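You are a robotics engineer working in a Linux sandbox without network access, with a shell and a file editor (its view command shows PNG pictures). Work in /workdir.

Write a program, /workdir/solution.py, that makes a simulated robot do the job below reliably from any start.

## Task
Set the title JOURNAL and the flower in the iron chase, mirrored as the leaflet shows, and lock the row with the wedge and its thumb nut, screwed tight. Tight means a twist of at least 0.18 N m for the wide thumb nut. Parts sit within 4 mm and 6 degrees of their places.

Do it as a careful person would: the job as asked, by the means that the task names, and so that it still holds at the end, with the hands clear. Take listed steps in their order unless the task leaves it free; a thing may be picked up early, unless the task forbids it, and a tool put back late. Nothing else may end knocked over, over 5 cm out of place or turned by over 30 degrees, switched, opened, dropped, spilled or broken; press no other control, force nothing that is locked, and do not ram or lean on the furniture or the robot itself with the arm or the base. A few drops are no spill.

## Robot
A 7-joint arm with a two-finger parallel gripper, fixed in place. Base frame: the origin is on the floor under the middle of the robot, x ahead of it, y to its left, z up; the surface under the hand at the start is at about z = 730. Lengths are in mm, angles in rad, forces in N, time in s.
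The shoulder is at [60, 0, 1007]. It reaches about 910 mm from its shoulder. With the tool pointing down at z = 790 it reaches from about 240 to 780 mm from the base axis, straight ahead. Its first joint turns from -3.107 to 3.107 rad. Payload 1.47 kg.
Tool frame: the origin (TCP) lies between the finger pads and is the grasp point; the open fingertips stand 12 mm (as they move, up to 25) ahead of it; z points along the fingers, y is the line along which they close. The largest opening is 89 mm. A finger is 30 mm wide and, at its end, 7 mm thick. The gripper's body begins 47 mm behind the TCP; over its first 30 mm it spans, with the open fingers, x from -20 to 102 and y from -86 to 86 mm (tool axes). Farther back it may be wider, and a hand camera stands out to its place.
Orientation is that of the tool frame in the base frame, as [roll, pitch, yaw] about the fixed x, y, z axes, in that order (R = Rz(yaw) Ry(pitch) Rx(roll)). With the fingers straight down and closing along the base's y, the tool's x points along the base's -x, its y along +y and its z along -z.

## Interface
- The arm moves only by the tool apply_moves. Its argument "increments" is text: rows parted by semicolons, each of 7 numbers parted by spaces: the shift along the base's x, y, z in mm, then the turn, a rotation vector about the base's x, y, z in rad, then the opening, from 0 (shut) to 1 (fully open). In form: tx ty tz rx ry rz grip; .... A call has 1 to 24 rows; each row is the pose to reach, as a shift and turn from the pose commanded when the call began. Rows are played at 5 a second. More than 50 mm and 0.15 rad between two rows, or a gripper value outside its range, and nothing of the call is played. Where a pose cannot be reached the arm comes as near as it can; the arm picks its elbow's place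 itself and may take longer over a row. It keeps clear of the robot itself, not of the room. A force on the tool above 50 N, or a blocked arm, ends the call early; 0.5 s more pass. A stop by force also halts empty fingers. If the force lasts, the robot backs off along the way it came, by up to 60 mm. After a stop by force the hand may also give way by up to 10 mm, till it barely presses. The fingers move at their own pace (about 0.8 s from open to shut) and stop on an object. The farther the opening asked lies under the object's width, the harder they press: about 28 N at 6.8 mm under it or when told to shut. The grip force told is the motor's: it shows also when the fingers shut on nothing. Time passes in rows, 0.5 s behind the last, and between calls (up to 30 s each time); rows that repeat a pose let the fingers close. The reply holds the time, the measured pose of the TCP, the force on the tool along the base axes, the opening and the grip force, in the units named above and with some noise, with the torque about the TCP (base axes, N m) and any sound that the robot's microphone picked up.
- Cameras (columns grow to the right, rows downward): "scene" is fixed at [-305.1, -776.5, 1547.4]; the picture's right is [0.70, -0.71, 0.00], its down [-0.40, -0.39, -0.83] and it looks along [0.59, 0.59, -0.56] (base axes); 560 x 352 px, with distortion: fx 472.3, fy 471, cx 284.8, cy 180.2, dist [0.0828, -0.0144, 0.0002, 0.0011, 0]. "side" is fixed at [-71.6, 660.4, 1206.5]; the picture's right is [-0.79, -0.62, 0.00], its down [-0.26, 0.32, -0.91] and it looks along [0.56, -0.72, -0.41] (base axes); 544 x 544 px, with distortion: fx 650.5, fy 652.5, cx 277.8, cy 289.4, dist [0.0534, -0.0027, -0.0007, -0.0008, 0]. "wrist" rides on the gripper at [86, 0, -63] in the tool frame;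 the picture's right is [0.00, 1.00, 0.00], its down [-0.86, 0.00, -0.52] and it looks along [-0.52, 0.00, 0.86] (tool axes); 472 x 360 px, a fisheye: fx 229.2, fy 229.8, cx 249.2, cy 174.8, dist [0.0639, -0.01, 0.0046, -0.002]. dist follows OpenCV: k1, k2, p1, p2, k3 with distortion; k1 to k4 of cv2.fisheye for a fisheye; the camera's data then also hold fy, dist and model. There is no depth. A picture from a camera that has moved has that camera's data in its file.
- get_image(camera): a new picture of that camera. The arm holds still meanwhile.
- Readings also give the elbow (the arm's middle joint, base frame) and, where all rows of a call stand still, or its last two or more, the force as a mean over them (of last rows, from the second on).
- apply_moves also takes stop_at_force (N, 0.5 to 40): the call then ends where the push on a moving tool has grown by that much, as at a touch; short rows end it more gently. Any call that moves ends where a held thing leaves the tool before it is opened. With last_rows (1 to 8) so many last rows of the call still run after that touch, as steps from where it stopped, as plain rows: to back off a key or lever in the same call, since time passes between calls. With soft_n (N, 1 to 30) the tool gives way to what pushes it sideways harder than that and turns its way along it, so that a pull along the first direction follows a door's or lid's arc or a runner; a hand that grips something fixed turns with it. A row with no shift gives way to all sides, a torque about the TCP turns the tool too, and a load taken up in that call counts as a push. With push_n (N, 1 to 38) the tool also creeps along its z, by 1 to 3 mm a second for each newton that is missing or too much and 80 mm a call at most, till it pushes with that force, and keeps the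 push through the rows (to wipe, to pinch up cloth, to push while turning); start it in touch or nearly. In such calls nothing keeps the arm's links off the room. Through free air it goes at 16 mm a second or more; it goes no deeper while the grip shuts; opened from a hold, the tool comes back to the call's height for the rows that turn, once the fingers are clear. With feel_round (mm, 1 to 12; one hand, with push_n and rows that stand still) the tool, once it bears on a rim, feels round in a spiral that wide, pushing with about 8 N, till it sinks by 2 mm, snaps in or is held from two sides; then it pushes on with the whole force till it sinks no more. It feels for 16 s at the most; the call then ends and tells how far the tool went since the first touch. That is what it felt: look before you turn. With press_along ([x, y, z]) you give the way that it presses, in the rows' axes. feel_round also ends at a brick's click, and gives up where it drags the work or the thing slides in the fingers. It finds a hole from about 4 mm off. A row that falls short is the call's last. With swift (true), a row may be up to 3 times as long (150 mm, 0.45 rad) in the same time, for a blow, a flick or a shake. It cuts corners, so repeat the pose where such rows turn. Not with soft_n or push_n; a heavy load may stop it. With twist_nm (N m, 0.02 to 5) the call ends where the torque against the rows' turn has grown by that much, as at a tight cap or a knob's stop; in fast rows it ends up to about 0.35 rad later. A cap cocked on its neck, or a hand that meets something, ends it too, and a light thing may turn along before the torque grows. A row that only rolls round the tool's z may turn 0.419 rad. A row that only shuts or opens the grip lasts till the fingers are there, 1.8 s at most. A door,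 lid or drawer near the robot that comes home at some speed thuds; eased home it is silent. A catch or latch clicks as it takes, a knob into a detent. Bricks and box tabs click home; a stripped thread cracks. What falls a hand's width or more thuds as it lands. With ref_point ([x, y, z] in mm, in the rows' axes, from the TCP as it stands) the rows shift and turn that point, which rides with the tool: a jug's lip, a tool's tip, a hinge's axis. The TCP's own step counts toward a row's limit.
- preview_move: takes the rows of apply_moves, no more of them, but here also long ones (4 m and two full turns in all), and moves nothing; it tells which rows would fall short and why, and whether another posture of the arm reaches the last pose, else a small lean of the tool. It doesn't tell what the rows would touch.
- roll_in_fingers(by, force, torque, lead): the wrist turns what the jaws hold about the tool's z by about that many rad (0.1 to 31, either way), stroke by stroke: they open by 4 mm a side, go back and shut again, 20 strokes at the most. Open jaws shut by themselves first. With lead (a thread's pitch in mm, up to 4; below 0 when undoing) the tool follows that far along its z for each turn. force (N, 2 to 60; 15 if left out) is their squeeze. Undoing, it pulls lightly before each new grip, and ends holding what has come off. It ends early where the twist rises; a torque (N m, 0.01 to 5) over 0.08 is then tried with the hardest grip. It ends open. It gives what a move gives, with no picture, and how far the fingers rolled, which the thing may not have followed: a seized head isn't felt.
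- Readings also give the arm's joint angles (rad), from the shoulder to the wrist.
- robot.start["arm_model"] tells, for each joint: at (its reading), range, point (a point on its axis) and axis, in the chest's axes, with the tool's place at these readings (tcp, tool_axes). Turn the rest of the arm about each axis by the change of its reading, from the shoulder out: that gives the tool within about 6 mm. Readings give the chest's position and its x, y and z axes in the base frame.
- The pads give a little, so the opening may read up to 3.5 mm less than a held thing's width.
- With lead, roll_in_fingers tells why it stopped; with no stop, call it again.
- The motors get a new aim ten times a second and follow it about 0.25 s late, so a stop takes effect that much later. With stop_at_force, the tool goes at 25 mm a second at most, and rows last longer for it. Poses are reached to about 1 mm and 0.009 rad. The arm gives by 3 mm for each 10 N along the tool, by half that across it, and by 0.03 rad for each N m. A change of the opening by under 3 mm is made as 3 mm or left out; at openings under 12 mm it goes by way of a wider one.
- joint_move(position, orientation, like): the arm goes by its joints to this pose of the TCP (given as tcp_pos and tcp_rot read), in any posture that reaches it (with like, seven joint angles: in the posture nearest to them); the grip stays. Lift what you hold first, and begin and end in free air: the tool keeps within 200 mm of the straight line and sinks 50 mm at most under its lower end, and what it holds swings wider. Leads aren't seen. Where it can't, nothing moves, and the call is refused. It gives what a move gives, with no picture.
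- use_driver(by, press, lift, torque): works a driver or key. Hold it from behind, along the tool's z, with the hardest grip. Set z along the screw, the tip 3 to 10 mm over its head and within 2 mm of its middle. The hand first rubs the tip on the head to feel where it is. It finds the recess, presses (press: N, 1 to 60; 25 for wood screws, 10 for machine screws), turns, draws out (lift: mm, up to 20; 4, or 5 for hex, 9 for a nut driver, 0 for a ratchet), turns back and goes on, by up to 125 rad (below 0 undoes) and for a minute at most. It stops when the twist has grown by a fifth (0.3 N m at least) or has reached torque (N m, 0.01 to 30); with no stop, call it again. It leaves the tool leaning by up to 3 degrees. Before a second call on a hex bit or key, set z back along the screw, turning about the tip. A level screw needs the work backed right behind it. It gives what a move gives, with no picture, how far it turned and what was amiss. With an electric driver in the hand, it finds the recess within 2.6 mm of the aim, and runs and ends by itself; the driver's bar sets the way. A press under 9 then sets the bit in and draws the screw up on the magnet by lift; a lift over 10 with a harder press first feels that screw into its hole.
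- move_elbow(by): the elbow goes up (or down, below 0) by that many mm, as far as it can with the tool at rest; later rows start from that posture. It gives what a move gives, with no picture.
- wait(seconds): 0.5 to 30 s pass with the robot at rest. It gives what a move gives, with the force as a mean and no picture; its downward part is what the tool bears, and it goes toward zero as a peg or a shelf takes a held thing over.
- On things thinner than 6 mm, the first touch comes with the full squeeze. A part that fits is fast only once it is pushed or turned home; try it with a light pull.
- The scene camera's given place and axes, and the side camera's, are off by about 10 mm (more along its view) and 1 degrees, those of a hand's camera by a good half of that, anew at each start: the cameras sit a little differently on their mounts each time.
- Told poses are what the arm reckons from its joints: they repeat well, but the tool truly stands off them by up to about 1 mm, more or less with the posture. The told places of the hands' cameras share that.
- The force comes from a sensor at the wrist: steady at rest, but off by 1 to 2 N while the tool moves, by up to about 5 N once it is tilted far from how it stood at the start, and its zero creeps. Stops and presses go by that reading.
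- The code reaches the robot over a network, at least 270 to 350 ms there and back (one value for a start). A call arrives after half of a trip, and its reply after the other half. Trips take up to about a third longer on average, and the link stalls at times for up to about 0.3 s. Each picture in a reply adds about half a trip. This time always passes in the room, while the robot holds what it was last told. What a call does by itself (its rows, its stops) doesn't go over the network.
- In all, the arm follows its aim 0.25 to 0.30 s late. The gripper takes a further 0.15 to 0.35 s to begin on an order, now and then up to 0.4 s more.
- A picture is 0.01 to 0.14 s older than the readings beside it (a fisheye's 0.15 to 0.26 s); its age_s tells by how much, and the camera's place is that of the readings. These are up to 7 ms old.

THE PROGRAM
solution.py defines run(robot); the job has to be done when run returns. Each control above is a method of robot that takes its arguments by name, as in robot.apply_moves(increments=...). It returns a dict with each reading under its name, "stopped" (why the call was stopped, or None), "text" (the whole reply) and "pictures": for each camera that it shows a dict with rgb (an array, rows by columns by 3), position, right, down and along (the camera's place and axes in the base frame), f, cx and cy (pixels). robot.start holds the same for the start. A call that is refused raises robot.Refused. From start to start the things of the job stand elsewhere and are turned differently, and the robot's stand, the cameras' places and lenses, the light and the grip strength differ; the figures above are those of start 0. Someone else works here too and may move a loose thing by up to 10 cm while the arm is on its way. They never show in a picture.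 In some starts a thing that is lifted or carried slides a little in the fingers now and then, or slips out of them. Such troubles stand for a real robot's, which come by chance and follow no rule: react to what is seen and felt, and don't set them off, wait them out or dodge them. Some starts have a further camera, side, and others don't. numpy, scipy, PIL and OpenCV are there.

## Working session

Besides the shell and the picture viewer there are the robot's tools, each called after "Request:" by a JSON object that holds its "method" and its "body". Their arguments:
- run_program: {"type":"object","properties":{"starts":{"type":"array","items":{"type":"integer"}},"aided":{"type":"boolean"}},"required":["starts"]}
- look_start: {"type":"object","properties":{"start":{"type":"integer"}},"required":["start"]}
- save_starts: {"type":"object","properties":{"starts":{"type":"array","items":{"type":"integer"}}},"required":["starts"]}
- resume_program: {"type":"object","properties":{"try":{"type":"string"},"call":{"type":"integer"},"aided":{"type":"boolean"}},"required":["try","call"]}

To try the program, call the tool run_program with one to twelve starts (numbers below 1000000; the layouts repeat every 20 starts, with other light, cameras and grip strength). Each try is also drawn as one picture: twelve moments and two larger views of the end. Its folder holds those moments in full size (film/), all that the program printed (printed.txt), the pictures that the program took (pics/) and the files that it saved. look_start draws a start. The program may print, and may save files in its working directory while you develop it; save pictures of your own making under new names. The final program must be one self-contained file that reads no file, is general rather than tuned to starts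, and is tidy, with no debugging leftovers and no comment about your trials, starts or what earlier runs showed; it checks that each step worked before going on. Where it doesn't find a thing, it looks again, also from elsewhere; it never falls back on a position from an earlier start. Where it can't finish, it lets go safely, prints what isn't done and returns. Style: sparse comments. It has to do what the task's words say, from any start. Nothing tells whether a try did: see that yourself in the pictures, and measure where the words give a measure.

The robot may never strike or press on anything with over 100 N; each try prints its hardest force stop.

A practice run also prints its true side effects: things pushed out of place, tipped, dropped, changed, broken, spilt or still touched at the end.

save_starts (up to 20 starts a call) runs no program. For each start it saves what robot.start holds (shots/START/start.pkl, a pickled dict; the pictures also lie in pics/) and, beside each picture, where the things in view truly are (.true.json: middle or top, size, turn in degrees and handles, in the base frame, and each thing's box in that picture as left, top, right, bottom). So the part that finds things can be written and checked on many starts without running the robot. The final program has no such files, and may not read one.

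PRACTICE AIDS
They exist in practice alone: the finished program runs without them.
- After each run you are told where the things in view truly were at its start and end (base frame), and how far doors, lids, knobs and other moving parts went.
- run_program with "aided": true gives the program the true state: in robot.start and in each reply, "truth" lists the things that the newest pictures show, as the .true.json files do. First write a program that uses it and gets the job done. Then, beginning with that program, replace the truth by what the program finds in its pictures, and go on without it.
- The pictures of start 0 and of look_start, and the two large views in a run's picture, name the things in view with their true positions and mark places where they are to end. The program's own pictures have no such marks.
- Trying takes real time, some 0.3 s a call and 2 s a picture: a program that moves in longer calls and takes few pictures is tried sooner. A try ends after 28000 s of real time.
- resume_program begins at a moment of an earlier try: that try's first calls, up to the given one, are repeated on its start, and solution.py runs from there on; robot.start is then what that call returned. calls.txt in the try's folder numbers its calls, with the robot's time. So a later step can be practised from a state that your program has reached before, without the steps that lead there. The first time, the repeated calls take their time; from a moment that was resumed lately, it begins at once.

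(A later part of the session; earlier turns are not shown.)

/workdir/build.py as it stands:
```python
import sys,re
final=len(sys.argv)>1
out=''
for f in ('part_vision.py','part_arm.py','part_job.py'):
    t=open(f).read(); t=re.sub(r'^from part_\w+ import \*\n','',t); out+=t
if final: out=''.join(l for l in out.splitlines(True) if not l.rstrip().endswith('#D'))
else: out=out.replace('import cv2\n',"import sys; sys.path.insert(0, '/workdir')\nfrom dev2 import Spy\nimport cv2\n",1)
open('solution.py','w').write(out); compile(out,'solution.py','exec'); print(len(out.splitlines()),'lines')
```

```bash
cd /workdir && cat part_job.py
```

```text
from part_arm import *


# ---------------------------------------------------------------- the job

ALL_YAWS = np.radians(np.arange(0, 360, 10))
PARTS = {**BLOCKS, 'wedge': WEDGE, 'nut': NUT}
LEADING = 0.15
CLEARANCE = 5.0
TIGHT, TIGHTER = 0.21, 0.28


def spiral(spacing, radius):
    spots = [spacing * np.array([i + j / 2, j * 0.866, 0]) for i in range(-4, 5) for j in range(-4, 5)]
    return sorted((spot for spot in spots if np.linalg.norm(spot) <= radius), key=lambda spot: np.hypot(spot[0], 1.3 * spot[1]))


def search(picture, part, guess, half, yaws):
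    """Looks for one part around a guess. Returns its pose, or None."""
    if part in (WEDGE, NUT):
        return find_holed(picture, part, guess.p, half, np.sort(np.append(yaws, np.add(yaws, 0.087))))
    for _, block, pose in find_blocks(picture, guess.p, half, BLOCKS.values(), yaws):
        if block is part:
            return aligned(part, pose, guess.yaw)
    return None


def aligned(part, pose, yaw):
    """Of the poses that look alike, the one turned most like yaw."""
    period = PI / 2 if part.name == 'flower' else PI
    return pose @ level(0, 0, 0, period * round(wrap(yaw - pose.yaw) / period) * part.symmetric)


def meeting_point(sightings):
    """The point nearest to the lines of sight from the pictures to the poses."""
    planes = [np.eye(3) - np.outer(*[unit(pose.p - picture.eye)] * 2) for picture, pose in sightings]
    return np.linalg.solve(sum(planes), sum(across @ pose.p for across, (_, pose) in zip(planes, sightings)))


class Typesetter:
    def __init__(self, robot):
        self.arm = Arm(robot)
        self.table = 730.0
        self.places, self.homes = {}, {}
        self.chase, self.rear = None, 500.0
        self.holding, self.held = None, None
        self.done = []

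    # ------------------------------------------------------------ getting about

    def clear(self, stance):
        """Is the stance in reach, with the camera clear of the leaflet behind the chase?"""
        ahead = np.cos(stance.heading)
        return self.arm.overreach(stance) < 0 and (ahead < 0.35 or stance.p[0] + 110 * ahead < self.rear)

    def travel(self, target):
        """Goes over everything on the table, and swings the camera round only well short of the leaflet."""
        arm, cruise = self.arm, self.table + 82
        start = arm.within_reach(arm.aim.at_height(max(arm.aim.p[2], cruise)))
        heading = start.heading + wrap(target.heading - start.heading)
        if abs(heading - azimuth(target.p)) > 3.2:
            heading -= 2 * PI * np.sign(heading)
        end = arm.within_reach(Stance([*target.p[:2], max(target.p[2], cruise)], heading, target.tilt))
        route = [start, end]
        if np.cos(np.linspace(start.heading, heading, 20)).max() > 0.5:
            route[1:1] = [stance.shifted([min(0, self.rear - 125 - stance.p[0]), 0, 0]) for stance in route]
        arm.move(*route, step=25 if self.holding else 45)

    def view(self, point, heading, height, back=0.0, tilt=0.0):
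        self.travel(Stance([*(point - back * direction(heading))[:2], self.table + height], heading, tilt))
        return self.arm.look()

    # ------------------------------------------------------------ finding things

    def overview(self):
        arm = self.arm
        side = 1 if arm.aim.p[1] > 0 else -1
        arm.opening = FULL_OPENING
        arm.move(arm.aim, Stance([min(arm.aim.p[0], 430), arm.aim.p[1], self.table + 350], arm.aim.heading))
        arm.unwind(Stance([470, 330 * side, self.table + 300], PI / 2))
        return [self.view(np.array([470, y * side, 0]), PI / 2, 300) for y in (330, 110, -110, -330)]

    def blocks_in(self, picture, half):
        middle = picture.eye - 0.3 * (picture.eye[2] - self.table) * direction(picture.tool.yaw)
        return find_blocks(picture, [*middle[:2], self.table + TRAY_FLOOR + Block.height], half, BLOCKS.values(), ALL_YAWS)

    def survey(self):
        """Finds the chase and the groups of blocks from high up, then lists each group from nearer."""
        pictures = self.overview()
        score, self.chase = find_chase(pictures, [500, 0, self.table + 18], 280)
        if score < 0.6:
            raise Setback('the chase is not to be seen')
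        self.chase = self.chase.at_height(self.table)
        self.rear = self.chase.p[0] + 160
        found = [result for picture in pictures for result in self.blocks_in(picture, 260)]
        points = [pose.p for score, block, pose in found if score > 0.8 and block.name not in 'JLT']
        groups = []
        while points and len(groups) < 3:
            group = max(([p for p in points if distance(p, q) < 170] for q in points), key=len)
            groups.append((np.min(group, 0) + np.max(group, 0)) / 2)
            points = [p for p in points if distance(p, groups[-1]) > 200]
        if not groups:
            raise Setback('no type is to be seen')
        groups.sort(key=lambda middle: distance(middle, self.arm.aim.p))
        pictures = [self.view(middle, PI / 2, 150) for middle in groups]
        self.take_stock(pictures)
        self.tune_camera(groups[::-1])
        for picture in pictures:
            picture.correct(self.arm.correction)
        self.take_stock(pictures)
        self.homes = dict(self.places)
        self.find_chase(known=False)

    def take_stock(self, pictures):
        found = [result for picture in pictures for result in self.blocks_in(picture, 170)]
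        upright = np.angle(sum(np.exp(1j * pose.yaw) for _, block, pose in found if not block.symmetric))
        for _, block, pose in sorted(found, key=lambda result: result[0] + 0.1 * np.cos(result[2].yaw - upright)):
            self.places[block.name] = aligned(block, pose, upright)
        for picture in pictures:
            for part in (WEDGE, NUT):
                guess = level(*picture.tool.p[:2], self.table + TRAY_FLOOR + part.height, upright)
                pose = search(picture, part, guess, 170, ALL_YAWS)
                if pose:
                    self.places[part.name] = pose
        print('stock', {n: (p.p[:2].round(), round(np.degrees(p.yaw))) for n, p in self.places.items()})  #D

    def tune_camera(self, groups):
        """Looks at one group of blocks from many sides to find how the camera really sits."""
        for middle in groups * 2:
            names = [name for name, pose in self.places.items() if name in BLOCKS and distance(pose.p, middle) < 130]
            if len(names) < 3:
                continue
            middle = np.mean([self.places[name].p for name in names], 0)
            side = np.sign(middle[1])
            pictures = [self.view(middle, side * heading, *rest) for heading, *rest in (
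                (1.57, 150, -10), (2.9, 82, 20), (1.57, 82, 30), (1.57, 120, -50, 0.4), (1.57, 120, -30, -0.25),
                (-1.57, 150, 50), (-1.57, 82, 10), (-1.57, 120, -50, 0.4))]
            correction, face_z = self.arm.correction, self.table + TRAY_FLOOR + Block.height
            for half in (30, 25, 25):
                sightings = [(picture, name, pose) for picture in pictures for name in names for _, _, pose in find_blocks(
                    picture, [*self.places[name].p[:2], face_z], half, [BLOCKS[name]], [self.places[name].yaw])[:1]]
                if len(sightings) < 8:
                    break
                correction, face_z, scatter = calibrate(sightings, correction, face_z)
                print('cal', len(sightings), correction * [1, 1, 1, 57, 57, 57], round(face_z, 2), round(scatter, 2))  #D
            if len(sightings) >= 15 and scatter < 0.45:
                self.arm.correction, self.table = correction, face_z - TRAY_FLOOR - Block.height
                return
        raise Setback('the camera could not be checked on the type')

    def flip(self):
        """The hand's turn against the chase that keeps the camera away from the leaflet."""
        def cost(flip):
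            heading = self.chase.yaw + flip
            return abs(wrap(heading - azimuth(self.chase.p))) + 10 * (np.cos(heading) > 0.15)
        return min((0.0, PI), key=cost)

    def track_chase(self, picture, freedom=(3, 3, 1.5, 0, 0, 0.02)):
        """Refines the chase's pose. Returns False if it isn't where it was."""
        pose, share, doubt = fit(picture, CHASE, self.chase, (5, 3, 1.5, 1.5), freedom)
        change = self.chase.inverse() @ pose
        print('  track', change.p, '%.4f %.2f' % (change.yaw, share), doubt[[0, 1, 2]], '%.4f' % doubt[5])  #D
        if share < 0.75 or np.hypot(*change.p[:2]) > 3 or abs(change.yaw) > 0.025:
            return False
        self.chase = pose
        return True

    def find_chase(self, known=True):
        for attempt in range(6):
            height = 160 if attempt < 3 else 230
            picture = self.view(self.chase.p, self.chase.yaw + self.flip(), height, -25)
            if known and self.track_chase(picture):
                return
            score, rough = find_chase([picture], [*self.chase.p[:2], self.table + 18], 140)
            if score < 0.5:
                continue
            results = []
            for end in (0, PI):
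                guess = level(*rough.p[:2], self.table, rough.yaw + end)
                pose, share, _ = fit(picture, CHASE, guess, (8, 5, 3, 1.5, 1.5), (8, 8, 1.5, 0, 0, 0.05))
                gleam = min(stud_gleam(picture, pose) or 1, 2.5)
                results.append((share + 0.2 * gleam + 0.4 * known * np.cos(pose.yaw - self.chase.yaw), share, pose))
            print('chase', round(score, 2), [(round(r[0], 2), round(r[1], 2), r[2].p, round(np.degrees(r[2].yaw), 1)) for r in results])  #D
            _, share, self.chase = max(results, key=lambda result: result[0])
            known = known or share > 0.85
        raise Setback('the chase is not to be found')

    def side_view(self, pose):
        """A heading from which to look at a part without turning the camera to the leaflet."""
        heading = pose.yaw + self.flip()
        return heading if abs(np.cos(heading)) < 0.6 else np.copysign(PI / 2, np.sin(heading))

    def inspect(self, part, guess):
        """Looks at a part from two places. Returns its pose, or None."""
        for _ in range(3):
            heading, height = self.side_view(guess), guess.p[2] - self.table
            near_yaws = guess.yaw + np.radians([0, -10, 10])
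            above = self.view(guess.p, heading, height + 85, 55)
            first = search(above, part, guess, 20, near_yaws) or search(above, part, guess, 130, ALL_YAWS)
            if not first:
                return None
            if distance(first.p, guess.p) < 40:
                aside = self.view(first.p, heading, 82, -5)
                second = search(aside, part, first, 15, [first.yaw])
                if second and distance(first.p, second.p) < 12:
                    point = meeting_point([(above, first), (aside, second)])
                    print('  seen', part.name, point - [0, 0, self.table + part.height], first.p - point, second.p - point, '%.3f' % wrap(first.yaw - second.yaw))  #D
                    return level(*point, first.yaw + wrap(second.yaw - first.yaw) / 2 * (part is not NUT))
            guess = first
        return None

    def leads(self, part):
        """Places where the part may be: where it was, then around there, then anywhere."""
        known = self.places.get(part.name)
        z = self.table + TRAY_FLOOR + part.height
        if known:
            yield known
        spots = [pose.p for pose in (known, self.homes.get(part.name), self.chase) if pose]
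        spots += [np.array([self.chase.p[0], y, 0]) for y in (330, 160, -160, -330)]
        for heading in (PI / 2, -PI / 2):
            for spot in spots:
                picture = self.view(spot, heading, 170)
                pose = search(picture, part, level(*picture.tool.p[:2], z, known.yaw if known else 0), 190, ALL_YAWS)
                if pose:
                    yield pose

    def locate(self, part):
        self.arm.opening = 60
        for lead in self.leads(part):
            pose = self.inspect(part, lead)
            if pose:
                self.places[part.name] = pose
                return pose
        raise Setback(f'the {part.name} is not to be found')

    # ------------------------------------------------------------ picking up

    def grasp_stance(self, part, pose, flip, tilt):
        tip = Stance(pose(part.grip_point), pose.yaw + flip, tilt)
        return tip.shifted(-fingertip(BODY) * tip.pose.R[:, 2])

    def pick_up(self, part):
        """Takes the part in the grip that suits the chase, by way of a handier place if need be."""
        for _ in range(3):
            pose = self.locate(part)
            if part is NUT:
                pose = level(*pose.p, self.arm.aim.heading - self.flip())
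            flips = self.flip() + np.array([0, PI, PI / 2, -PI / 2])[:2 if part is WEDGE else 4]
            grips = [(flip, sign * tilt) for tilt in np.arange(0, 0.56, 0.05) for flip in flips for sign in (1, -1)]
            grips.sort(key=lambda grip: abs(grip[1]) * (1 if grip[1] > 0 else 2) + 0.5 * abs(np.sin(grip[0])))
            grips = [grip for grip in grips if self.clear(self.grasp_stance(part, pose, *grip))]
            if not grips:
                raise Setback(f'the {part.name} is out of reach')
            self.grasp(part, pose, *grips[0])
            if grips[0] == (flips[0], 0):
                return
            self.put_aside()
        raise Setback(f'the {part.name} could not be gripped squarely')

    def grasp(self, part, pose, flip, tilt):
        arm = self.arm
        width = part.depth if abs(np.sin(flip)) < 0.5 else part.width
        arm.opening = width + 12
        stance = self.grasp_stance(part, pose, flip, tilt)
        if abs(wrap(stance.heading - arm.aim.heading)) > 0.3 or tilt:
            self.travel(stance)
            arm.look()
        stance = arm.stance_for(stance.pose)
        arm.move(stance.at_height(arm.aim.p[2]), stance.at_height(max(stance.p[2], self.table + 46) + 12))
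        if not arm.feel(stance, step=2.0, force=4):
            raise Setback(f'the fingers met something beside the {part.name}')
        arm.grip(0)
        R.say('gripped ' + part.name)  #D
        if abs(arm.width - width) > 1.4:
            raise Setback(f'the fingers missed the {part.name}')
        held = arm.as_seen().inverse() @ pose
        square = Rotation.from_matrix(stance.pose.R.T @ pose.R).as_matrix()
        self.holding, self.held = part, Pose(held.p * [1, 0, 1], square)
        self.carry(lambda: arm.move(arm.within_reach(stance.at_height(self.table + 82)), step=12))

    def carry(self, motion):
        """Makes a move with the part in hand, and notes where it was lost if it is gone."""
        try:
            motion()
        finally:
            if self.arm.width < 10:
                part, self.holding = self.holding, None
                R.say('LOST ' + part.name)  #D
                lost = self.arm.stance.pose @ self.held
                self.places[part.name] = level(*lost.p[:2], self.table + TRAY_FLOOR + part.height, lost.yaw)
                raise Setback(f'the {part.name} slipped from the fingers')

    def put_aside(self):
        """Sets what the hand holds on a free spot of a tray, square to the robot."""
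        arm, part = self.arm, self.holding
        others = [pose.p for name, pose in self.places.items() if name != part.name and name not in self.done]
        homes = [pose.p for pose in self.homes.values()]
        choices = []
        for spot in [(a + b) / 2 for a in homes for b in homes if distance(a, b) < 180]:
            for yaw in (-PI / 2, PI / 2):
                goal = level(*spot[:2], self.table + TRAY_FLOOR + part.height, yaw)
                stance = Stance.of(goal @ self.held.inverse(), arm.aim.heading)
                if self.clear(stance) and arm.overreach(self.grasp_stance(part, goal, 0, 0)) < -20:
                    room = min([distance(spot, other) for other in others] + [40 + part.width / 2])
                    effort = distance(spot, arm.aim.p) + 60 * abs(stance.heading - arm.aim.heading)
                    choices.append((room - effort / 100, goal, stance))
        _, goal, stance = max(choices, key=lambda choice: choice[0])
        self.carry(lambda: self.travel(stance))
        stance = Stance.of(stance.pose, arm.aim.heading)
        if arm.feel(stance.raised(6), step=2.0):
            arm.feel(stance.raised(-3))
        self.let_go()
        self.places[part.name] = goal

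    def let_go(self):
        self.arm.grip(self.arm.width + 10)
        self.holding = None
        self.arm.move(self.arm.within_reach(self.arm.aim.raised(28)), step=14)

    # ------------------------------------------------------------ setting

    def hover(self, place):
        """Brings the held part over a place in the chase. Returns the stance that would put it there."""
        arm, part = self.arm, self.holding
        for _ in range(3):
            stance = Stance.of(self.chase @ place @ self.held.inverse(), arm.aim.heading)
            if not self.clear(stance):
                break
            self.carry(lambda: self.travel(stance))
            picture = arm.look()
            if not self.track_chase(picture, (1.5, 1.5, 1.5, 0, 0, 0.003)):
                self.carry(self.find_chase)
                continue
            pose, share, doubt = fit(picture, part, picture.tool @ self.held, (5, 3, 2, 1.5), (3, 0.3, 3, 0, 0.08, 0))
            slide = picture.tool.inverse()(pose.p) - self.held.p
            print('  held', part.name, slide, 'lean %.3f share %.2f' % (pose.lean, share), doubt, 'n', R.n)  #D
            goal = self.chase.at_height(self.table) @ place
            return arm.stance_for(goal @ self.held.inverse())
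        raise Setback('the chase has been moved')

    def lower(self, stance, above, tries, slack=2.0):
        """Feels down to a stance from this far above it, trying each in turn where the part lands on something."""
        arm = self.arm
        arm.move(stance.at_height(arm.aim.p[2]))
        if arm.aim.p[2] > stance.p[2] + above:
            self.carry(lambda: arm.feel(stance.raised(above), step=2.5))
        for k, attempt in enumerate(tries):
            if k:
                self.carry(lambda: arm.move(arm.aim.raised(2), attempt.at_height(arm.aim.p[2] + 2)))
            self.carry(lambda: arm.feel(attempt.raised(-slack)))
            print('  lower', k, 'left %.1f' % (arm.stance.p[2] - stance.p[2]), arm.force)  #D
            if arm.stance.p[2] < stance.p[2] + slack:
                return attempt
        raise Setback(f'the {self.holding.name} does not go down')

    def front(self, block):
        """Where along the chase the block's side toward the closed end belongs."""
        return CLOSED_END - sum(BLOCKS[name].width + LEADING for name in ROW[:ROW.index(block.name)]) - LEADING

    def in_chase(self, picture, block, x):
        """The block's pose in the chase, if it stands in the channel near x the right way up."""
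        guess = self.chase @ Pose([x, 0, CHASE_FLOOR + block.height])
        for _, _, pose in find_blocks(picture, guess.p, 25, [block], [guess.yaw]):
            pose = self.chase.inverse() @ pose
            if abs(pose.p[1]) < 2.5 and abs(pose.yaw) < 0.09:
                return pose
        return None

    def view_chase(self, x):
        self.arm.opening = 70
        for _ in range(2):
            picture = self.view(self.chase([x, 0, 0]), self.chase.yaw + self.flip(), 115, 35)
            if self.track_chase(picture):
                return picture
            self.find_chase()
        raise Setback('the chase does not stay put')

    def push(self, block, start, end):
        """Slides a block along the channel with the shut fingers."""
        arm = self.arm
        reach = block.width / 2 + 15
        chase = self.chase.at_height(self.table)
        behind, home = (arm.stance_for(Stance(chase([x - reach, 0, CHASE_FLOOR + 4 + fingertip(0)]),
                                              arm.aim.heading + wrap(2 * (chase.yaw - arm.aim.heading)) / 2).pose)
                        for x in (max(start - 3.5, STUD_X + 20 + reach), end))
        arm.opening = 0
        arm.move(behind.at_height(arm.aim.p[2]), behind.raised(24))
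        if not arm.feel(behind, step=1.5):
            raise Setback(f'the fingers found no room behind the {block.name}')
        free = arm.feel(home, step=1.0)
        print('  pushed', block.name, free, 'short %.1f' % ((home.p - arm.stance.p) @ chase.R[:, 0]))  #D
        back = arm.aim.shifted(-2.5 * chase.R[:, 0])
        arm.move(back, back.raised(30), step=12)

    def set_block(self, block):
        x = self.front(block) - block.width / 2
        entry = self.front(block) - 19
        self.pick_up(block)
        stance = self.hover(Pose([entry, 0, CHASE_FLOOR + block.height]))
        shifts = [self.chase.R @ [0, dy, 0] for dy in (0, 0.6, -0.6, 1.2, -1.2, 1.9, -1.9)]
        self.lower(stance, 15, [stance.shifted(shift) for shift in shifts], slack=4)
        self.let_go()
        self.places[block.name] = self.chase @ Pose([entry, 0, CHASE_FLOOR + block.height])
        for _ in range(3):
            self.push(block, entry, x + EXTRA)
            pose = self.in_chase(self.view_chase(x), block, x)
            if not pose:
                break
            print('  row', block.name, pose.p - [x, 0, 32], '%.3f' % pose.yaw)  #D
            entry = pose.p[0]
            if entry > x - 1.5:
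                return
        raise Setback(f'the {block.name} does not stand in its place')

    def set_wedge(self):
        arm = self.arm
        self.pick_up(WEDGE)
        seat = self.hover(Pose([STUD_X, 0, CHASE_FLOOR + WEDGE.height]))
        threaded = seat.raised(12)
        threaded = self.lower(threaded, 14, [threaded.shifted(self.chase.R @ spot) for spot in spiral(1.2, 3.3)])
        seat = threaded.raised(-12)
        hole = seat.pose(self.held.p)
        self.lower(seat, 12, [seat.turned(angle, hole).shifted(self.chase.R @ [dx, 0, 0])
                              for dx in (0, 0.5, -0.5) for angle in (0, 0.013, -0.013, 0.026, -0.026)])
        self.let_go()
        self.view_chase(STUD_X + 20)

    def set_nut(self):
        arm = self.arm
        self.pick_up(NUT)
        first = azimuth(self.chase.p) + 2.6
        place = level(STUD_X, 0, STUD_TOP - 1 + NUT.height, 0)
        place = place @ level(0, 0, 0, first - self.flip() - self.chase.yaw)
        start = self.hover(place)
        for spot in spiral(1.2, 2.5):
            stance = start.shifted(self.chase.R @ spot)
            self.lower(stance, 5, [stance], slack=3)
            stance = stance.at_height(arm.stance.p[2])
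            middle = stance.pose(self.held.p)
            arm.glide(*[stance.turned(-k * 0.125, middle).raised(-0.3 - k * 0.02) for k in range(1, 13)], twist_nm=0.15)
            R.say('turned')  #D
            if not arm.feel(arm.aim.raised(3), step=0.4, force=3):
                break
            R.say('not caught')  #D
            arm.move(stance.raised(4))
        else:
            raise Setback('the nut does not take the thread')
        R.say('caught')  #D
        arm.grip(38)
        self.holding = None
        z = arm.aim.p[2]
        torque = TIGHT
        for stroke in range(40):
            arm.move(Stance([*middle[:2], max(z - 0.24 * stroke, start.p[2] - 6)], first))
            if arm.roll(1.5, torque) or torque == TIGHTER:
                R.say('tight')  #D
                if torque == TIGHTER:
                    break
                torque = TIGHTER
        else:
            raise Setback('the nut does not come tight')
        arm.move(arm.aim.raised(30), step=12)
        self.view_chase(STUD_X + 20)

    # ------------------------------------------------------------ the whole

    def recover(self):
        if self.holding:
            self.put_aside()
        else:
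            if self.arm.opening == 0 and self.arm.width > 5:
                self.arm.grip(self.arm.width + 10)
            self.arm.glide(self.arm.within_reach(self.arm.aim.at_height(max(self.arm.aim.p[2], self.table + 82))), step=15)

    def attempt(self, name, step):
        for _ in range(4):
            try:
                step()
                self.done.append(name)
                return True
            except Setback as setback:
                print(f'{name}: {setback}')
                R.say('SETBACK')  #D
                self.recover()
        return False

    def work(self):
        steps = [('survey', self.survey)] + [(name, lambda name=name: self.set_block(BLOCKS[name])) for name in ROW]
        steps += [('wedge', self.set_wedge), ('nut', self.set_nut)]
        for name, step in steps:
            if not self.attempt(name, step):
                break
        return [name for name, _ in steps if name not in self.done]


EXTRA = 2.5


def run(robot):
    global R; robot = R = Spy(robot); import atexit  #D
    try:  #D
        left = Typesetter(robot).work()
    finally: R.save()  #D
    print('Not done: ' + ', '.join(left) if left else 'The row is set and locked.')
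```

```bash
cd /workdir && python3 build.py
```

```text
1123 lines
```

Request:
{"method": "run_program", "body": {"starts": [10], "aided": true}}

```text
start 10: the program ran to its end; ended at 962 s after 356 calls; force stops 0; side effects: none; picture: runs/016_start10/film.png
truly, at the start (base frame, mm): iron type chase middle [442.0, 16.0, 744.0], turned -29.0 degrees; letter j block middle [538.0, -364.0, 746.0], turned -82.0 degrees; letter o block middle [504.0, 224.0, 746.0], turned -99.0 degrees; letter u block middle [387.0, -261.0, 746.0], turned -83.0 degrees; letter r block middle [514.0, 339.0, 746.0], turned -97.0 degrees; letter n block middle [527.0, -248.0, 746.0], turned -81.0 degrees; letter a block middle [457.0, -255.0, 746.0], turned -82.0 degrees; letter l block middle [445.0, 345.0, 746.0], turned -99.0 degrees; flower ornament block middle [434.0, 230.0, 746.0], turned -93.0 degrees; dark wooden wedge middle [371.0, 310.0, 740.0], turned -95.0 degrees; wide thumb nut middle [397.0, -359.0, 739.0], turned -85.0 degrees; letter t block middle [532.0, -306.0, 746.0], turned -81.0 degrees; red type tray middle [463.0, -312.0, 734.0], turned -85.0 degrees; letter k block middle [468.0, -370.0, 746.0], turned -82.0 degrees; folded blue t-shirt middle [415.0, -585.0, 761.0], turned -89.0 degrees; folded blue t-shirt middle [425.0, -580.0, 740.0], turned -91.0 degrees
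truly, at the end (base frame, mm): iron type chase middle [441.0, 16.0, 744.0], turned -29.0 degrees; letter j block middle [542.0, -40.0, 752.0], turned -29.0 degrees; letter o block middle [524.0, -30.0, 752.0], turned -29.0 degrees; letter u block middle [503.0, -19.0, 752.0], turned -29.0 degrees; letter r block middle [484.0, -8.0, 752.0], turned -29.0 degrees; letter n block middle [464.0, 3.0, 752.0], turned -29.0 degrees; letter a block middle [441.0, 16.0, 752.0], turned -29.0 degrees; letter l block middle [421.0, 27.0, 752.0], turned -29.0 degrees; flower ornament block middle [400.0, 38.0, 752.0], turned -29.0 degrees; dark wooden wedge middle [359.0, 61.0, 746.0], turned -29.0 degrees; wide thumb nut middle [349.0, 67.0, 757.0], turned -34.0 degrees; green type tray middle [440.0, 287.0, 734.0], turned -95.0 degrees; letter e block middle [509.0, 281.0, 746.0], turned -97.0 degrees; typesetting leaflet middle [724.0, 45.0, 863.0], turned -90.0 degrees; red type tray middle [463.0, -312.0, 734.0], turned -85.0 degrees; letter t block middle [532.0, -306.0, 746.0], turned -81.0 degrees
7]
  lower 10 left 2.6 [ 2.6 -2.2  0.3]
  lower 11 left 2.5 [ 3.  -1.6 -0.8]
  lower 12 left 4.9 [ 1.  -0.8 -0.5]
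  lower 13 left 6.1 [ 0.9 -0.8  0.1]
  lower 14 left 6.1 [ 0.5 -0.7  0.2]
wedge: the wedge does not go down
251 SETBACK t 543.9 p [360.4, 61.3, 777.0] [-3.135, 0.003, 2.601] F [0.5, -0.7, 0.2] T [0.03, -0.04, 0.03] w 30.0 28.3 j7 -1.984 stopped in row 6: the force on the tool changed by as much as was asked; the commanded pose now lies on the row's line, as far along as the tool got 
  seen wedge [435.56 229.58   2.92] [0.05 0.2  1.08] [-0.07  0.73  1.08] 0.006
263 gripped wedge t 570.7 p [434.6, 217.4, 763.8] [-3.138, 0.0, 1.571] F [-0.3, -0.5, 0.3] T [0.06, -0.03, 0.04] w 30.0 28.3 j7 -1.48  ['mean force: [-0.26, -0.48, 0.18]']
  track [0.01 0.   0.09] 0.0004 1.00 [0.18 0.3  0.43] 0.0026
  held wedge [ 0.78  0.05 -0.85] lean 0.007 share 0.61 [0.57 0.18 0.9  0.   0.01 0.  ] n 266
  lower 0 left -2.1 [-0.2 -0.6 -0.2]
  lower 0 left -0.9 [-0.3 -0.5  0.1]
  track [-0.57 -0.21 -0.15] -0.0001 1.00 [0.25 0.08 0.32] 0.0010
  seen nut [ 397.44 -359.5     3.42] [0.15 0.11 0.58] [-0.15  0.38  0.58] -0.000
292 gripped nut t 630.1 p [396.5, -360.0, 759.6] [-3.138, 0.0, 1.571] F [-0.1, -0.6, -0.2] T [0.07, -0.04, 0.03] w 26.0 27.9 j7 -3.005  ['mean force: [-0.17, -0.6, -0.22]']
  track [ 0.43 -0.05  0.24] 0.0000 1.00 [0.23 0.33 0.5 ] 0.0027
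  held nut [-2.05  0.    0.3 ] lean 0.043 share 0.62 [1.95 0.2  1.9  0.   0.04 0.  ] n 295
  lower 0 left -0.7 [-0.7 -1.2 -3.6]
299 turned t 648.1 p [349.4, 67.1, 783.3] [-3.133, 0.002, 1.135] F [-3.0, -2.1, 0.5] T [0.05, -0.04, 0.03] w 25.6 27.9 j7 -1.548  
300 caught t 649.4 p [349.4, 67.1, 783.3] [-3.133, 0.0, 1.135] F [-1.4, -1.1, -0.3] T [0.04, -0.02, 0.0] w 25.6 28.3 j7 -1.55 stopped in row 2: the force on the tool changed by as much as was asked; the commanded pose now lies on the row's line, as far along as the tool got 
351 tight t 940.3 p [349.4, 66.7, 778.3] [-3.138, -0.005, 2.356] F [-0.2, -0.9, -0.3] T [0.12, -0.05, 0.03] w 38.4 0.0 j7 -2.098 the twist at the wrist rose to the torque asked for ['mean force: [-0.08, -1.01, -0.25]', 'fingers rolled: 0.035', 'strokes: 2']
353 tight t 957.2 p [348.7, 67.5, 778.4] [-3.135, 0.001, 2.288] F [0.0, -1.1, 0.0] T [0.13, -0.02, 0.03] w 39.2 0.1 j7 -2.016 the twist at the wrist rose to the torque asked for ['mean force: [0.05, -1.12, -0.2]', 'fingers rolled: 0.297', 'strokes: 2']
  track [-1.15 -0.78 -0.2 ] 0.0065 1.00 [0.25 0.08 0.32] 0.0010
The row is set and locked.
```

```bash
cd /workdir && cat runs/016_start10/printed.txt | cut -c1-260
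```

```text
stock {'T': (array([ 533., -303.]), -81), 'L': (array([449., 348.]), -100), 'flower': (array([437., 234.]), -94), 'O': (array([506., 228.]), -99), 'R': (array([516., 341.]), -99), 'E': (array([511., 285.]), -98), 'J': (array([ 539., -360.]), -83), 'A': (array(
cal 39 [-1.44  3.53 -0.98  0.08 -0.06 -0.35] 755.21 0.16
cal 41 [-1.64  3.31 -0.9   0.02 -0.   -0.36] 755.16 0.17
cal 41 [-1.63  3.31 -0.89  0.02 -0.01 -0.37] 755.15 0.16
stock {'T': (array([ 532., -306.]), -81), 'L': (array([446., 345.]), -99), 'flower': (array([435., 229.]), -93), 'O': (array([505., 223.]), -99), 'R': (array([515., 338.]), -98), 'E': (array([510., 281.]), -97), 'J': (array([ 539., -364.]), -83), 'A': (array([
chase 0.98 [(np.float64(0.83), 0.63, array([442.76,  15.83, 728.25]), np.float64(150.8)), (np.float64(1.47), 1.0, array([442.24,  16.18, 728.24]), np.float64(-29.5))]
  track [ 0.11 -0.11  0.35] -0.0001 1.00 [0.3  0.09 0.37] 0.0011
  seen J [ 538.73 -364.27    3.01] [0.05 0.19 0.99] [-0.19  0.7   0.99] 0.015
43 gripped J t 110.4 p [537.7, -364.5, 772.8] [-3.14, 0.0, 1.717] F [0.0, 0.1, 0.8] T [-0.01, 0.02, 0.0] w 30.0 28.0 j7 -2.211  ['mean force: [-0.04, 0.15, 0.59]']
  track [ 0.    0.02 -0.3 ] 0.0001 1.00 [1.5  0.11 0.25] 0.0018
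  held J [ 0.44  0.2  -0.62] lean 0.033 share 0.87 [1.74 0.22 1.74 0.   0.04 0.  ] n 46
  lower 0 left -0.7 [0.  0.  0.4]
  pushed J False short 2.7
  track [ 0.42 -0.08 -0.22] 0.0001 1.00 [0.34 0.27 0.39] 0.0031
  row J [-0.    0.72  0.  ] 0.000
  seen O [505.04 222.82   3.75] [0.14 0.03 0.25] [-0.1   0.2   0.25] -0.006
64 gripped O t 156.2 p [504.0, 222.5, 773.2] [-3.14, 0.002, 1.41] F [-0.2, -0.2, 0.6] T [0.02, -0.03, 0.01] w 30.0 27.7 j7 -0.679  ['mean force: [-0.04, -0.04, 0.4]']
  track [0.   0.17 0.28] 0.0002 1.00 [1.5  0.09 0.24] 0.0018
  held O [-0.15  0.04 -0.66] lean 0.018 share 0.92 [1.06 0.12 1.07 0.   0.02 0.  ] n 67
  lower 0 left -0.4 [-0.3 -0.2  0.9]
  pushed O False short 2.9
  track [ 0.08 -0.    0.08] 0.0007 1.00 [0.39 0.19 0.36] 0.0024
  row O [0.14 0.39 0.  ] 0.005
  seen U [ 388.17 -261.77    4.36] [-0.26 -0.1  -0.36] [ 0.3  -0.22 -0.36] 0.015
85 gripped U t 201.0 p [387.1, -261.5, 773.1] [-3.14, 0.0, 1.698] F [-0.1, -0.1, 0.2] T [-0.01, 0.0, 0.0] w 30.0 27.9 j7 -2.255  ['mean force: [-0.1, -0.07, 0.17]']
  track [ 0.   -0.13  0.11] -0.0007 1.00 [1.5  0.07 0.24] 0.0018
  held U [ 0.81  0.12 -1.15] lean 0.090 share 0.72 [1.69 0.2  1.68 0.   0.03 0.  ] n 88
  lower 0 left 1.0 [ 0.1 -0.3  0.5]
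  pushed U False short 2.8
  track [-0.27 -0.12 -0.34] 0.0004 1.00 [0.44 0.14 0.34] 0.0020
  row U [ 0.33 -0.24  0.  ] 0.002
  seen R [514.96 338.27   3.53] [-0.08  0.1   0.47] [0.13 0.33 0.47] 0.001
106 gripped R t 245.9 p [514.0, 338.2, 772.8] [3.14, -0.002, 1.435] F [-0.2, -0.4, 0.0] T [0.04, -0.03, 0.0] w 30.0 27.6 j7 -0.487  ['mean force: [-0.12, -0.21, -0.07]']
  track [0.   0.38 0.07] -0.0002 1.00 [1.5  0.08 0.25] 0.0018
  held R [ 0.46  0.02 -0.69] lean 0.030 share 0.62 [1.32 0.15 1.3  0.   0.03 0.  ] n 109
  lower 0 left -0.5 [-0.1 -0.3  0.2]
  pushed R False short 2.3
  track [ 0.02 -0.24 -0.2 ] 0.0001 1.00 [0.52 0.1  0.32] 0.0016
  row R [ 0.31 -0.3   0.  ] -0.006
  seen N [ 546.52 -271.9     4.29] [-0.17 -0.07 -0.29] [ 0.25 -0.26 -0.29] -0.006
131 gripped N t 295.3 p [546.0, -271.9, 773.1] [-3.14, 0.002, 1.836] F [-0.2, -0.1, 0.0] T [0.0, -0.04, 0.0] w 30.0 28.1 j7 -2.103  ['mean force: [-0.21, -0.04, -0.09]']
  track [ 0.   -0.07  0.4 ] -0.0001 1.00 [1.5  0.1  0.25] 0.0018
  held N [ 1.72  0.03 -2.22] lean 0.016 share 0.79 [1.57 0.21 1.58 0.   0.02 0.  ] n 134
  lower 0 left 0.1 [ 0.  -0.1  0.2]
  pushed N False short 1.9
  track [-0.1   0.28 -0.29] 0.0001 1.00 [0.58 0.08 0.32] 0.0014
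  row N [0.61 0.35 0.  ] -0.001
  seen A [ 457.67 -255.61    3.71] [-0.11  0.04  0.29] [0.07 0.22 0.29] 0.001
152 gripped A t 339.8 p [457.3, -255.2, 772.8] [-3.135, 0.0, 1.712] F [-0.1, -0.2, 0.1] T [0.02, -0.02, 0.01] w 30.0 27.8 j7 -2.046  ['mean force: [-0.05, -0.17, 0.12]']
  track [ 0.   -0.24  0.2 ] 0.0001 1.00 [1.5  0.13 0.26] 0.0018
  held A [ 1.07  0.03 -1.26] lean 0.012 share 0.82 [1.57 0.15 1.56 0.   0.03 0.  ] n 155
  lower 0 left -0.4 [-0.1 -0.3  0.1]
  pushed A False short 1.6
  track [ 0.32  0.26 -0.23] -0.0002 1.00 [0.65 0.07 0.3 ] 0.0012
  row A [ 0.45 -0.09  0.  ] -0.001
  seen L [445.65 344.67   4.19] [-0.03 -0.03 -0.19] [-0.   -0.14 -0.19] -0.014
173 gripped L t 384.1 p [444.8, 344.3, 773.0] [-3.136, 0.0, 1.417] F [0.0, -0.5, 0.0] T [0.06, -0.01, 0.01] w 30.0 27.5 j7 -0.286  ['mean force: [0.03, -0.47, -0.04]']
  track [-0.38  0.06  0.23] 0.0000 1.00 [0.2  0.17 0.28] 0.0018
  held L [ 0.33 -0.09 -0.31] lean 0.016 share 0.93 [1.8  0.19 1.78 0.   0.04 0.  ] n 176
  lower 0 left -0.5 [ 0.1 -0.6  0.5]
  pushed L False short 1.4
  track [ 0.71 -0.4  -0.32] -0.0002 1.00 [0.76 0.07 0.3 ] 0.0011
  row L [0.42 0.2  0.  ] 0.004
  seen flower [435.28 229.24   4.11] [ 0.1  -0.03 -0.11] [-0.11 -0.07 -0.11] -0.020
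194 gripped flower t 429.9 p [434.9, 229.1, 773.1] [-3.136, -0.004, 1.511] F [-0.3, -0.2, 0.2] T [0.01, -0.06, 0.03] w 30.0 27.7 j7 -1.372  ['mean force: [-0.29, -0.24, 0.07]']
  track [-0.79  0.17 -0.06] -0.0001 1.00 [0.19 0.22 0.32] 0.0021
  held flower [-0.35  0.01  0.13] lean 0.012 share 0.68 [1.31 0.13 1.32 0.   0.03 0.  ] n 197
  lower 0 left -0.6 [ 0.  -0.4  0.1]
  pushed flower True short 1.0
  track [ 0.77 -0.19  0.16] -0.0002 1.00 [0.84 0.07 0.3 ] 0.0009
  row flower [ 0.5  -0.26  0.  ] 0.005
  seen wedge [373.25 320.96   2.98] [-0.    0.19  1.02] [0.06 0.68 1.02] 0.004
215 gripped wedge t 475.9 p [371.8, 309.0, 763.3] [-3.138, 0.0, 1.489] F [-0.2, -0.2, 0.1] T [0.01, -0.04, 0.02] w 30.0 27.7 j7 -1.018  ['mean force: [-0.16, -0.09, -0.01]']
  track [-0.24  0.08 -0.13] 0.0001 1.00 [0.18 0.3  0.43] 0.0026
  held wedge [ 1.18 -0.01 -0.92] lean 0.018 share 0.65 [0.51 0.17 0.74 0.   0.01 0.  ] n 218
  lower 0 left -1.5 [ 0.1 -0.6 -0.3]
  lower 0 left 6.2 [ 0.3 -0.6  0.1]
  lower 1 left 6.1 [ 0.1 -1.5 -0.1]
  lower 2 left 6.2 [ 0.8 -0.6  0.1]
  lower 3 left 5.9 [ 0.9 -0.9 -0.2]
  lower 4 left 6.0 [ 0.6 -1.   0.2]
  lower 5 left 6.2 [ 0.6 -0.9 -0.3]
  lower 6 left 5.8 [ 0.6 -0.3  0.7]
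  lower 7 left 6.1 [ 0.3 -1.  -0.6]
  lower 8 left 6.2 [ 0.6 -0.6 -0.1]
  lower 9 left 2.4 [-0.2 -0.7  0.7]
  lower 10 left 2.6 [ 2.6 -2.2  0.3]
  lower 11 left 2.5 [ 3.  -1.6 -0.8]
  lower 12 left 4.9 [ 1.  -0.8 -0.5]
  lower 13 left 6.1 [ 0.9 -0.8  0.1]
  lower 14 left 6.1 [ 0.5 -0.7  0.2]
wedge: the wedge does not go down
251 SETBACK t 543.9 p [360.4, 61.3, 777.0] [-3.135, 0.003, 2.601] F [0.5, -0.7, 0.2] T [0.03, -0.04, 0.03] w 30.0 28.3 j7 -1.984 stopped in row 6: the force on the tool changed by as much as was asked; the commanded pose now lies on the row's line, as far alon
  seen wedge [435.56 229.58   2.92] [0.05 0.2  1.08] [-0.07  0.73  1.08] 0.006
263 gripped wedge t 570.7 p [434.6, 217.4, 763.8] [-3.138, 0.0, 1.571] F [-0.3, -0.5, 0.3] T [0.06, -0.03, 0.04] w 30.0 28.3 j7 -1.48  ['mean force: [-0.26, -0.48, 0.18]']
  track [0.01 0.   0.09] 0.0004 1.00 [0.18 0.3  0.43] 0.0026
  held wedge [ 0.78  0.05 -0.85] lean 0.007 share 0.61 [0.57 0.18 0.9  0.   0.01 0.  ] n 266
  lower 0 left -2.1 [-0.2 -0.6 -0.2]
  lower 0 left -0.9 [-0.3 -0.5  0.1]
  track [-0.57 -0.21 -0.15] -0.0001 1.00 [0.25 0.08 0.32] 0.0010
  seen nut [ 397.44 -359.5     3.42] [0.15 0.11 0.58] [-0.15  0.38  0.58] -0.000
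292 gripped nut t 630.1 p [396.5, -360.0, 759.6] [-3.138, 0.0, 1.571] F [-0.1, -0.6, -0.2] T [0.07, -0.04, 0.03] w 26.0 27.9 j7 -3.005  ['mean force: [-0.17, -0.6, -0.22]']
  track [ 0.43 -0.05  0.24] 0.0000 1.00 [0.23 0.33 0.5 ] 0.0027
  held nut [-2.05  0.    0.3 ] lean 0.043 share 0.62 [1.95 0.2  1.9  0.   0.04 0.  ] n 295
  lower 0 left -0.7 [-0.7 -1.2 -3.6]
299 turned t 648.1 p [349.4, 67.1, 783.3] [-3.133, 0.002, 1.135] F [-3.0, -2.1, 0.5] T [0.05, -0.04, 0.03] w 25.6 27.9 j7 -1.548  
300 caught t 649.4 p [349.4, 67.1, 783.3] [-3.133, 0.0, 1.135] F [-1.4, -1.1, -0.3] T [0.04, -0.02, 0.0] w 25.6 28.3 j7 -1.55 stopped in row 2: the force on the tool changed by as much as was asked; the commanded pose now lies on the row's line, as far along a
351 tight t 940.3 p [349.4, 66.7, 778.3] [-3.138, -0.005, 2.356] F [-0.2, -0.9, -0.3] T [0.12, -0.05, 0.03] w 38.4 0.0 j7 -2.098 the twist at the wrist rose to the torque asked for ['mean force: [-0.08, -1.01, -0.25]', 'fingers rolled: 0.035', 'strokes: 2']
353 tight t 957.2 p [348.7, 67.5, 778.4] [-3.135, 0.001, 2.288] F [0.0, -1.1, 0.0] T [0.13, -0.02, 0.03] w 39.2 0.1 j7 -2.016 the twist at the wrist rose to the torque asked for ['mean force: [0.05, -1.12, -0.2]', 'fingers rolled: 0.297', 'strokes: 2']
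  track [-1.15 -0.78 -0.2 ] 0.0065 1.00 [0.25 0.08 0.32] 0.0010
The row is set and locked.
```

View /workdir/runs/016_start10/film.png

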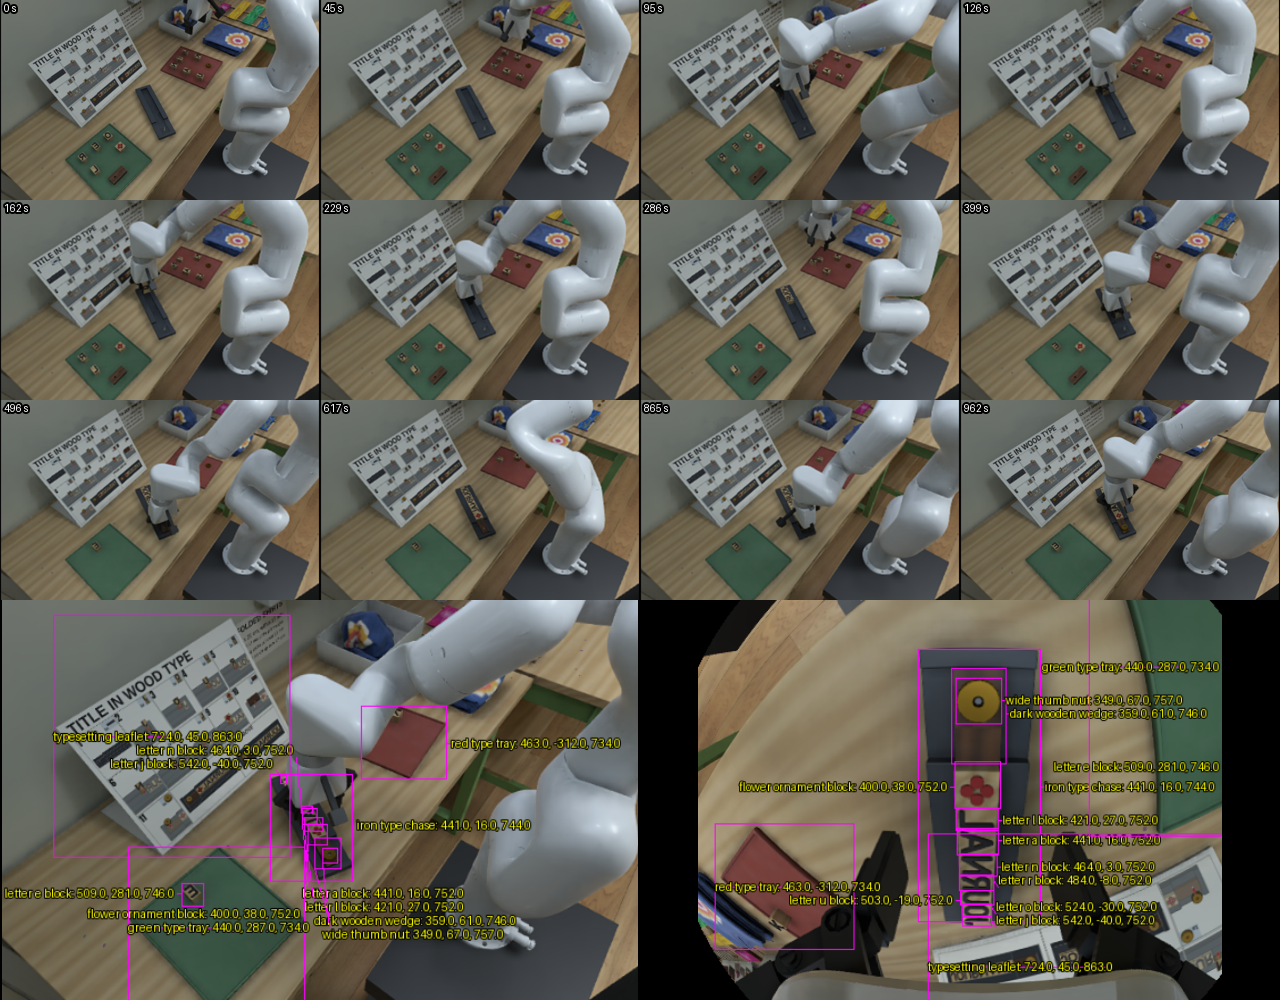

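```bash
cd /workdir && ls runs/016_start10 && python3 -c "
import pickle,numpy as np
np.set_printoptions(precision=2,suppress=True)
L=pickle.load(open('runs/016_start10/log.pkl','rb'))
print(len(L)); t=L[-1]['truth']
for k in ('chase','J','wedge','nut'): print(k,t[k])
def loc(t,k):
    c=t['chase']; a=np.radians(c['turn'] if 'turn' in c else c['turned']); R=np.array([[np.cos(a),np.sin(a)],[-np.sin(a),np.cos(a)]])
    return R@(np.array(t[k]['middle'][:2])-c['middle'][:2])
for k in ['J','O','U','R','N','A','L','flower','wedge','nut']: print(k,loc(t,k))
"; tail -5 runs/016_start10/calls.txt | cut -c1-200; cat ov.py sheet.py | head -60
```

```text
calls.txt
film
film.png
log.pkl
pics
printed.txt
solution.py
65
chase {'name': 'iron type chase', 'centre': [441.0, 16.0, 744.0], 'size': [272.0, 72.0, 29.0], 'yaw': -29.0, 'tilt': 0, 'foot_top_z': [730.0, 759.0]}
J {'name': 'letter j block', 'centre': [542.0, -40.0, 752.0], 'size': [17.0, 30.0, 23.0], 'yaw': -29.0, 'tilt': 0, 'foot_top_z': [740.0, 763.0]}
wedge {'name': 'dark wooden wedge', 'centre': [359.0, 61.0, 746.0], 'size': [61.0, 30.0, 12.0], 'yaw': -29.0, 'tilt': 0, 'foot_top_z': [740.0, 752.0]}
nut {'name': 'wide thumb nut', 'centre': [349.0, 67.0, 757.0], 'size': [26.0, 26.0, 10.0], 'yaw': -34.0, 'tilt': 0, 'foot_top_z': [752.0, 762.0]}
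352 942.0 s apply_moves
353 957.2 s roll_in_fingers
354 958.9 s apply_moves
355 960.8 s apply_moves
356 961.2 s get_image
from part_vision import *
import pickle
np.set_printoptions(precision=2,suppress=True,linewidth=170)
def canvas(p,sc=3,gain=1.):
    return cv2.resize(np.clip(255*(p.rgb[...,::-1]/255)**(1/gain),0,255).astype(np.uint8),None,fx=sc,fy=sc,interpolation=cv2.INTER_CUBIC)
def dots(im,px,col,sc=3,r=1):
    for q in px: cv2.circle(im,(int((q[0]+.5)*sc*16-8),int((q[1]+.5)*sc*16-8)),r*16,col,-1,cv2.LINE_AA,4)
def draw(im,p,part,pose,sc=3,reach=1.5):
    pts,tg,out,found=find_edges(p,part,pose,reach)
    if not len(pts): return
    px=p.project(pose(pts)); ok=found&(abs(((px-tg)*out).sum(1))<.8)
    dots(im,px[ok],(0,255,0),sc); dots(im,px[~ok],(0,0,255),sc)
def truth(l,n,z):
    t=l['truth'][n]; return level(*t['centre'][:2],z,np.radians(t['yaw']))
import sys, glob, cv2, numpy as np
# sheet.py run first count [cols] [scale]
run=sys.argv[1]; fs=sorted(glob.glob(f'runs/{run}/pics/*_wrist.png'))
num=lambda f:int(f.split('/')[-1].split('_')[0])
if ',' in sys.argv[2]: want=list(map(int,sys.argv[2].strip(',').split(','))); fs=[f for f in fs if num(f) in want]
else: fs=[f for f in fs if num(f)>=int(sys.argv[2])][:int(sys.argv[3])]
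cols=int(sys.argv[4]) if len(sys.argv)>4 else 3; sc=float(sys.argv[5]) if len(sys.argv)>5 else 1
ims=[]
for f in fs:
    im=cv2.resize(cv2.imread(f),None,fx=sc,fy=sc,interpolation=cv2.INTER_CUBIC); cv2.putText(im,str(num(f)),(4,18),0,.6,(0,255,255),2); ims.append(im)
while len(ims)%cols: ims.append(ims[0]*0)
cv2.imwrite('v/a.png',np.vstack([np.hstack(ims[i:i+cols]) for i in range(0,len(ims),cols)]))Traceback (most recent call last):
  File "<string>", line 10, in <module>
    for k in ['J','O','U','R','N','A','L','flower','wedge','nut']: print(k,loc(t,k))
                                                                           ~~~^^^^^
  File "<string>", line 8, in loc
    c=t['chase']; a=np.radians(c['turn'] if 'turn' in c else c['turned']); R=np.array([[np.cos(a),np.sin(a)],[-np.sin(a),np.cos(a)]])
                                                             ~^^^^^^^^^^
KeyError: 'turned'
```

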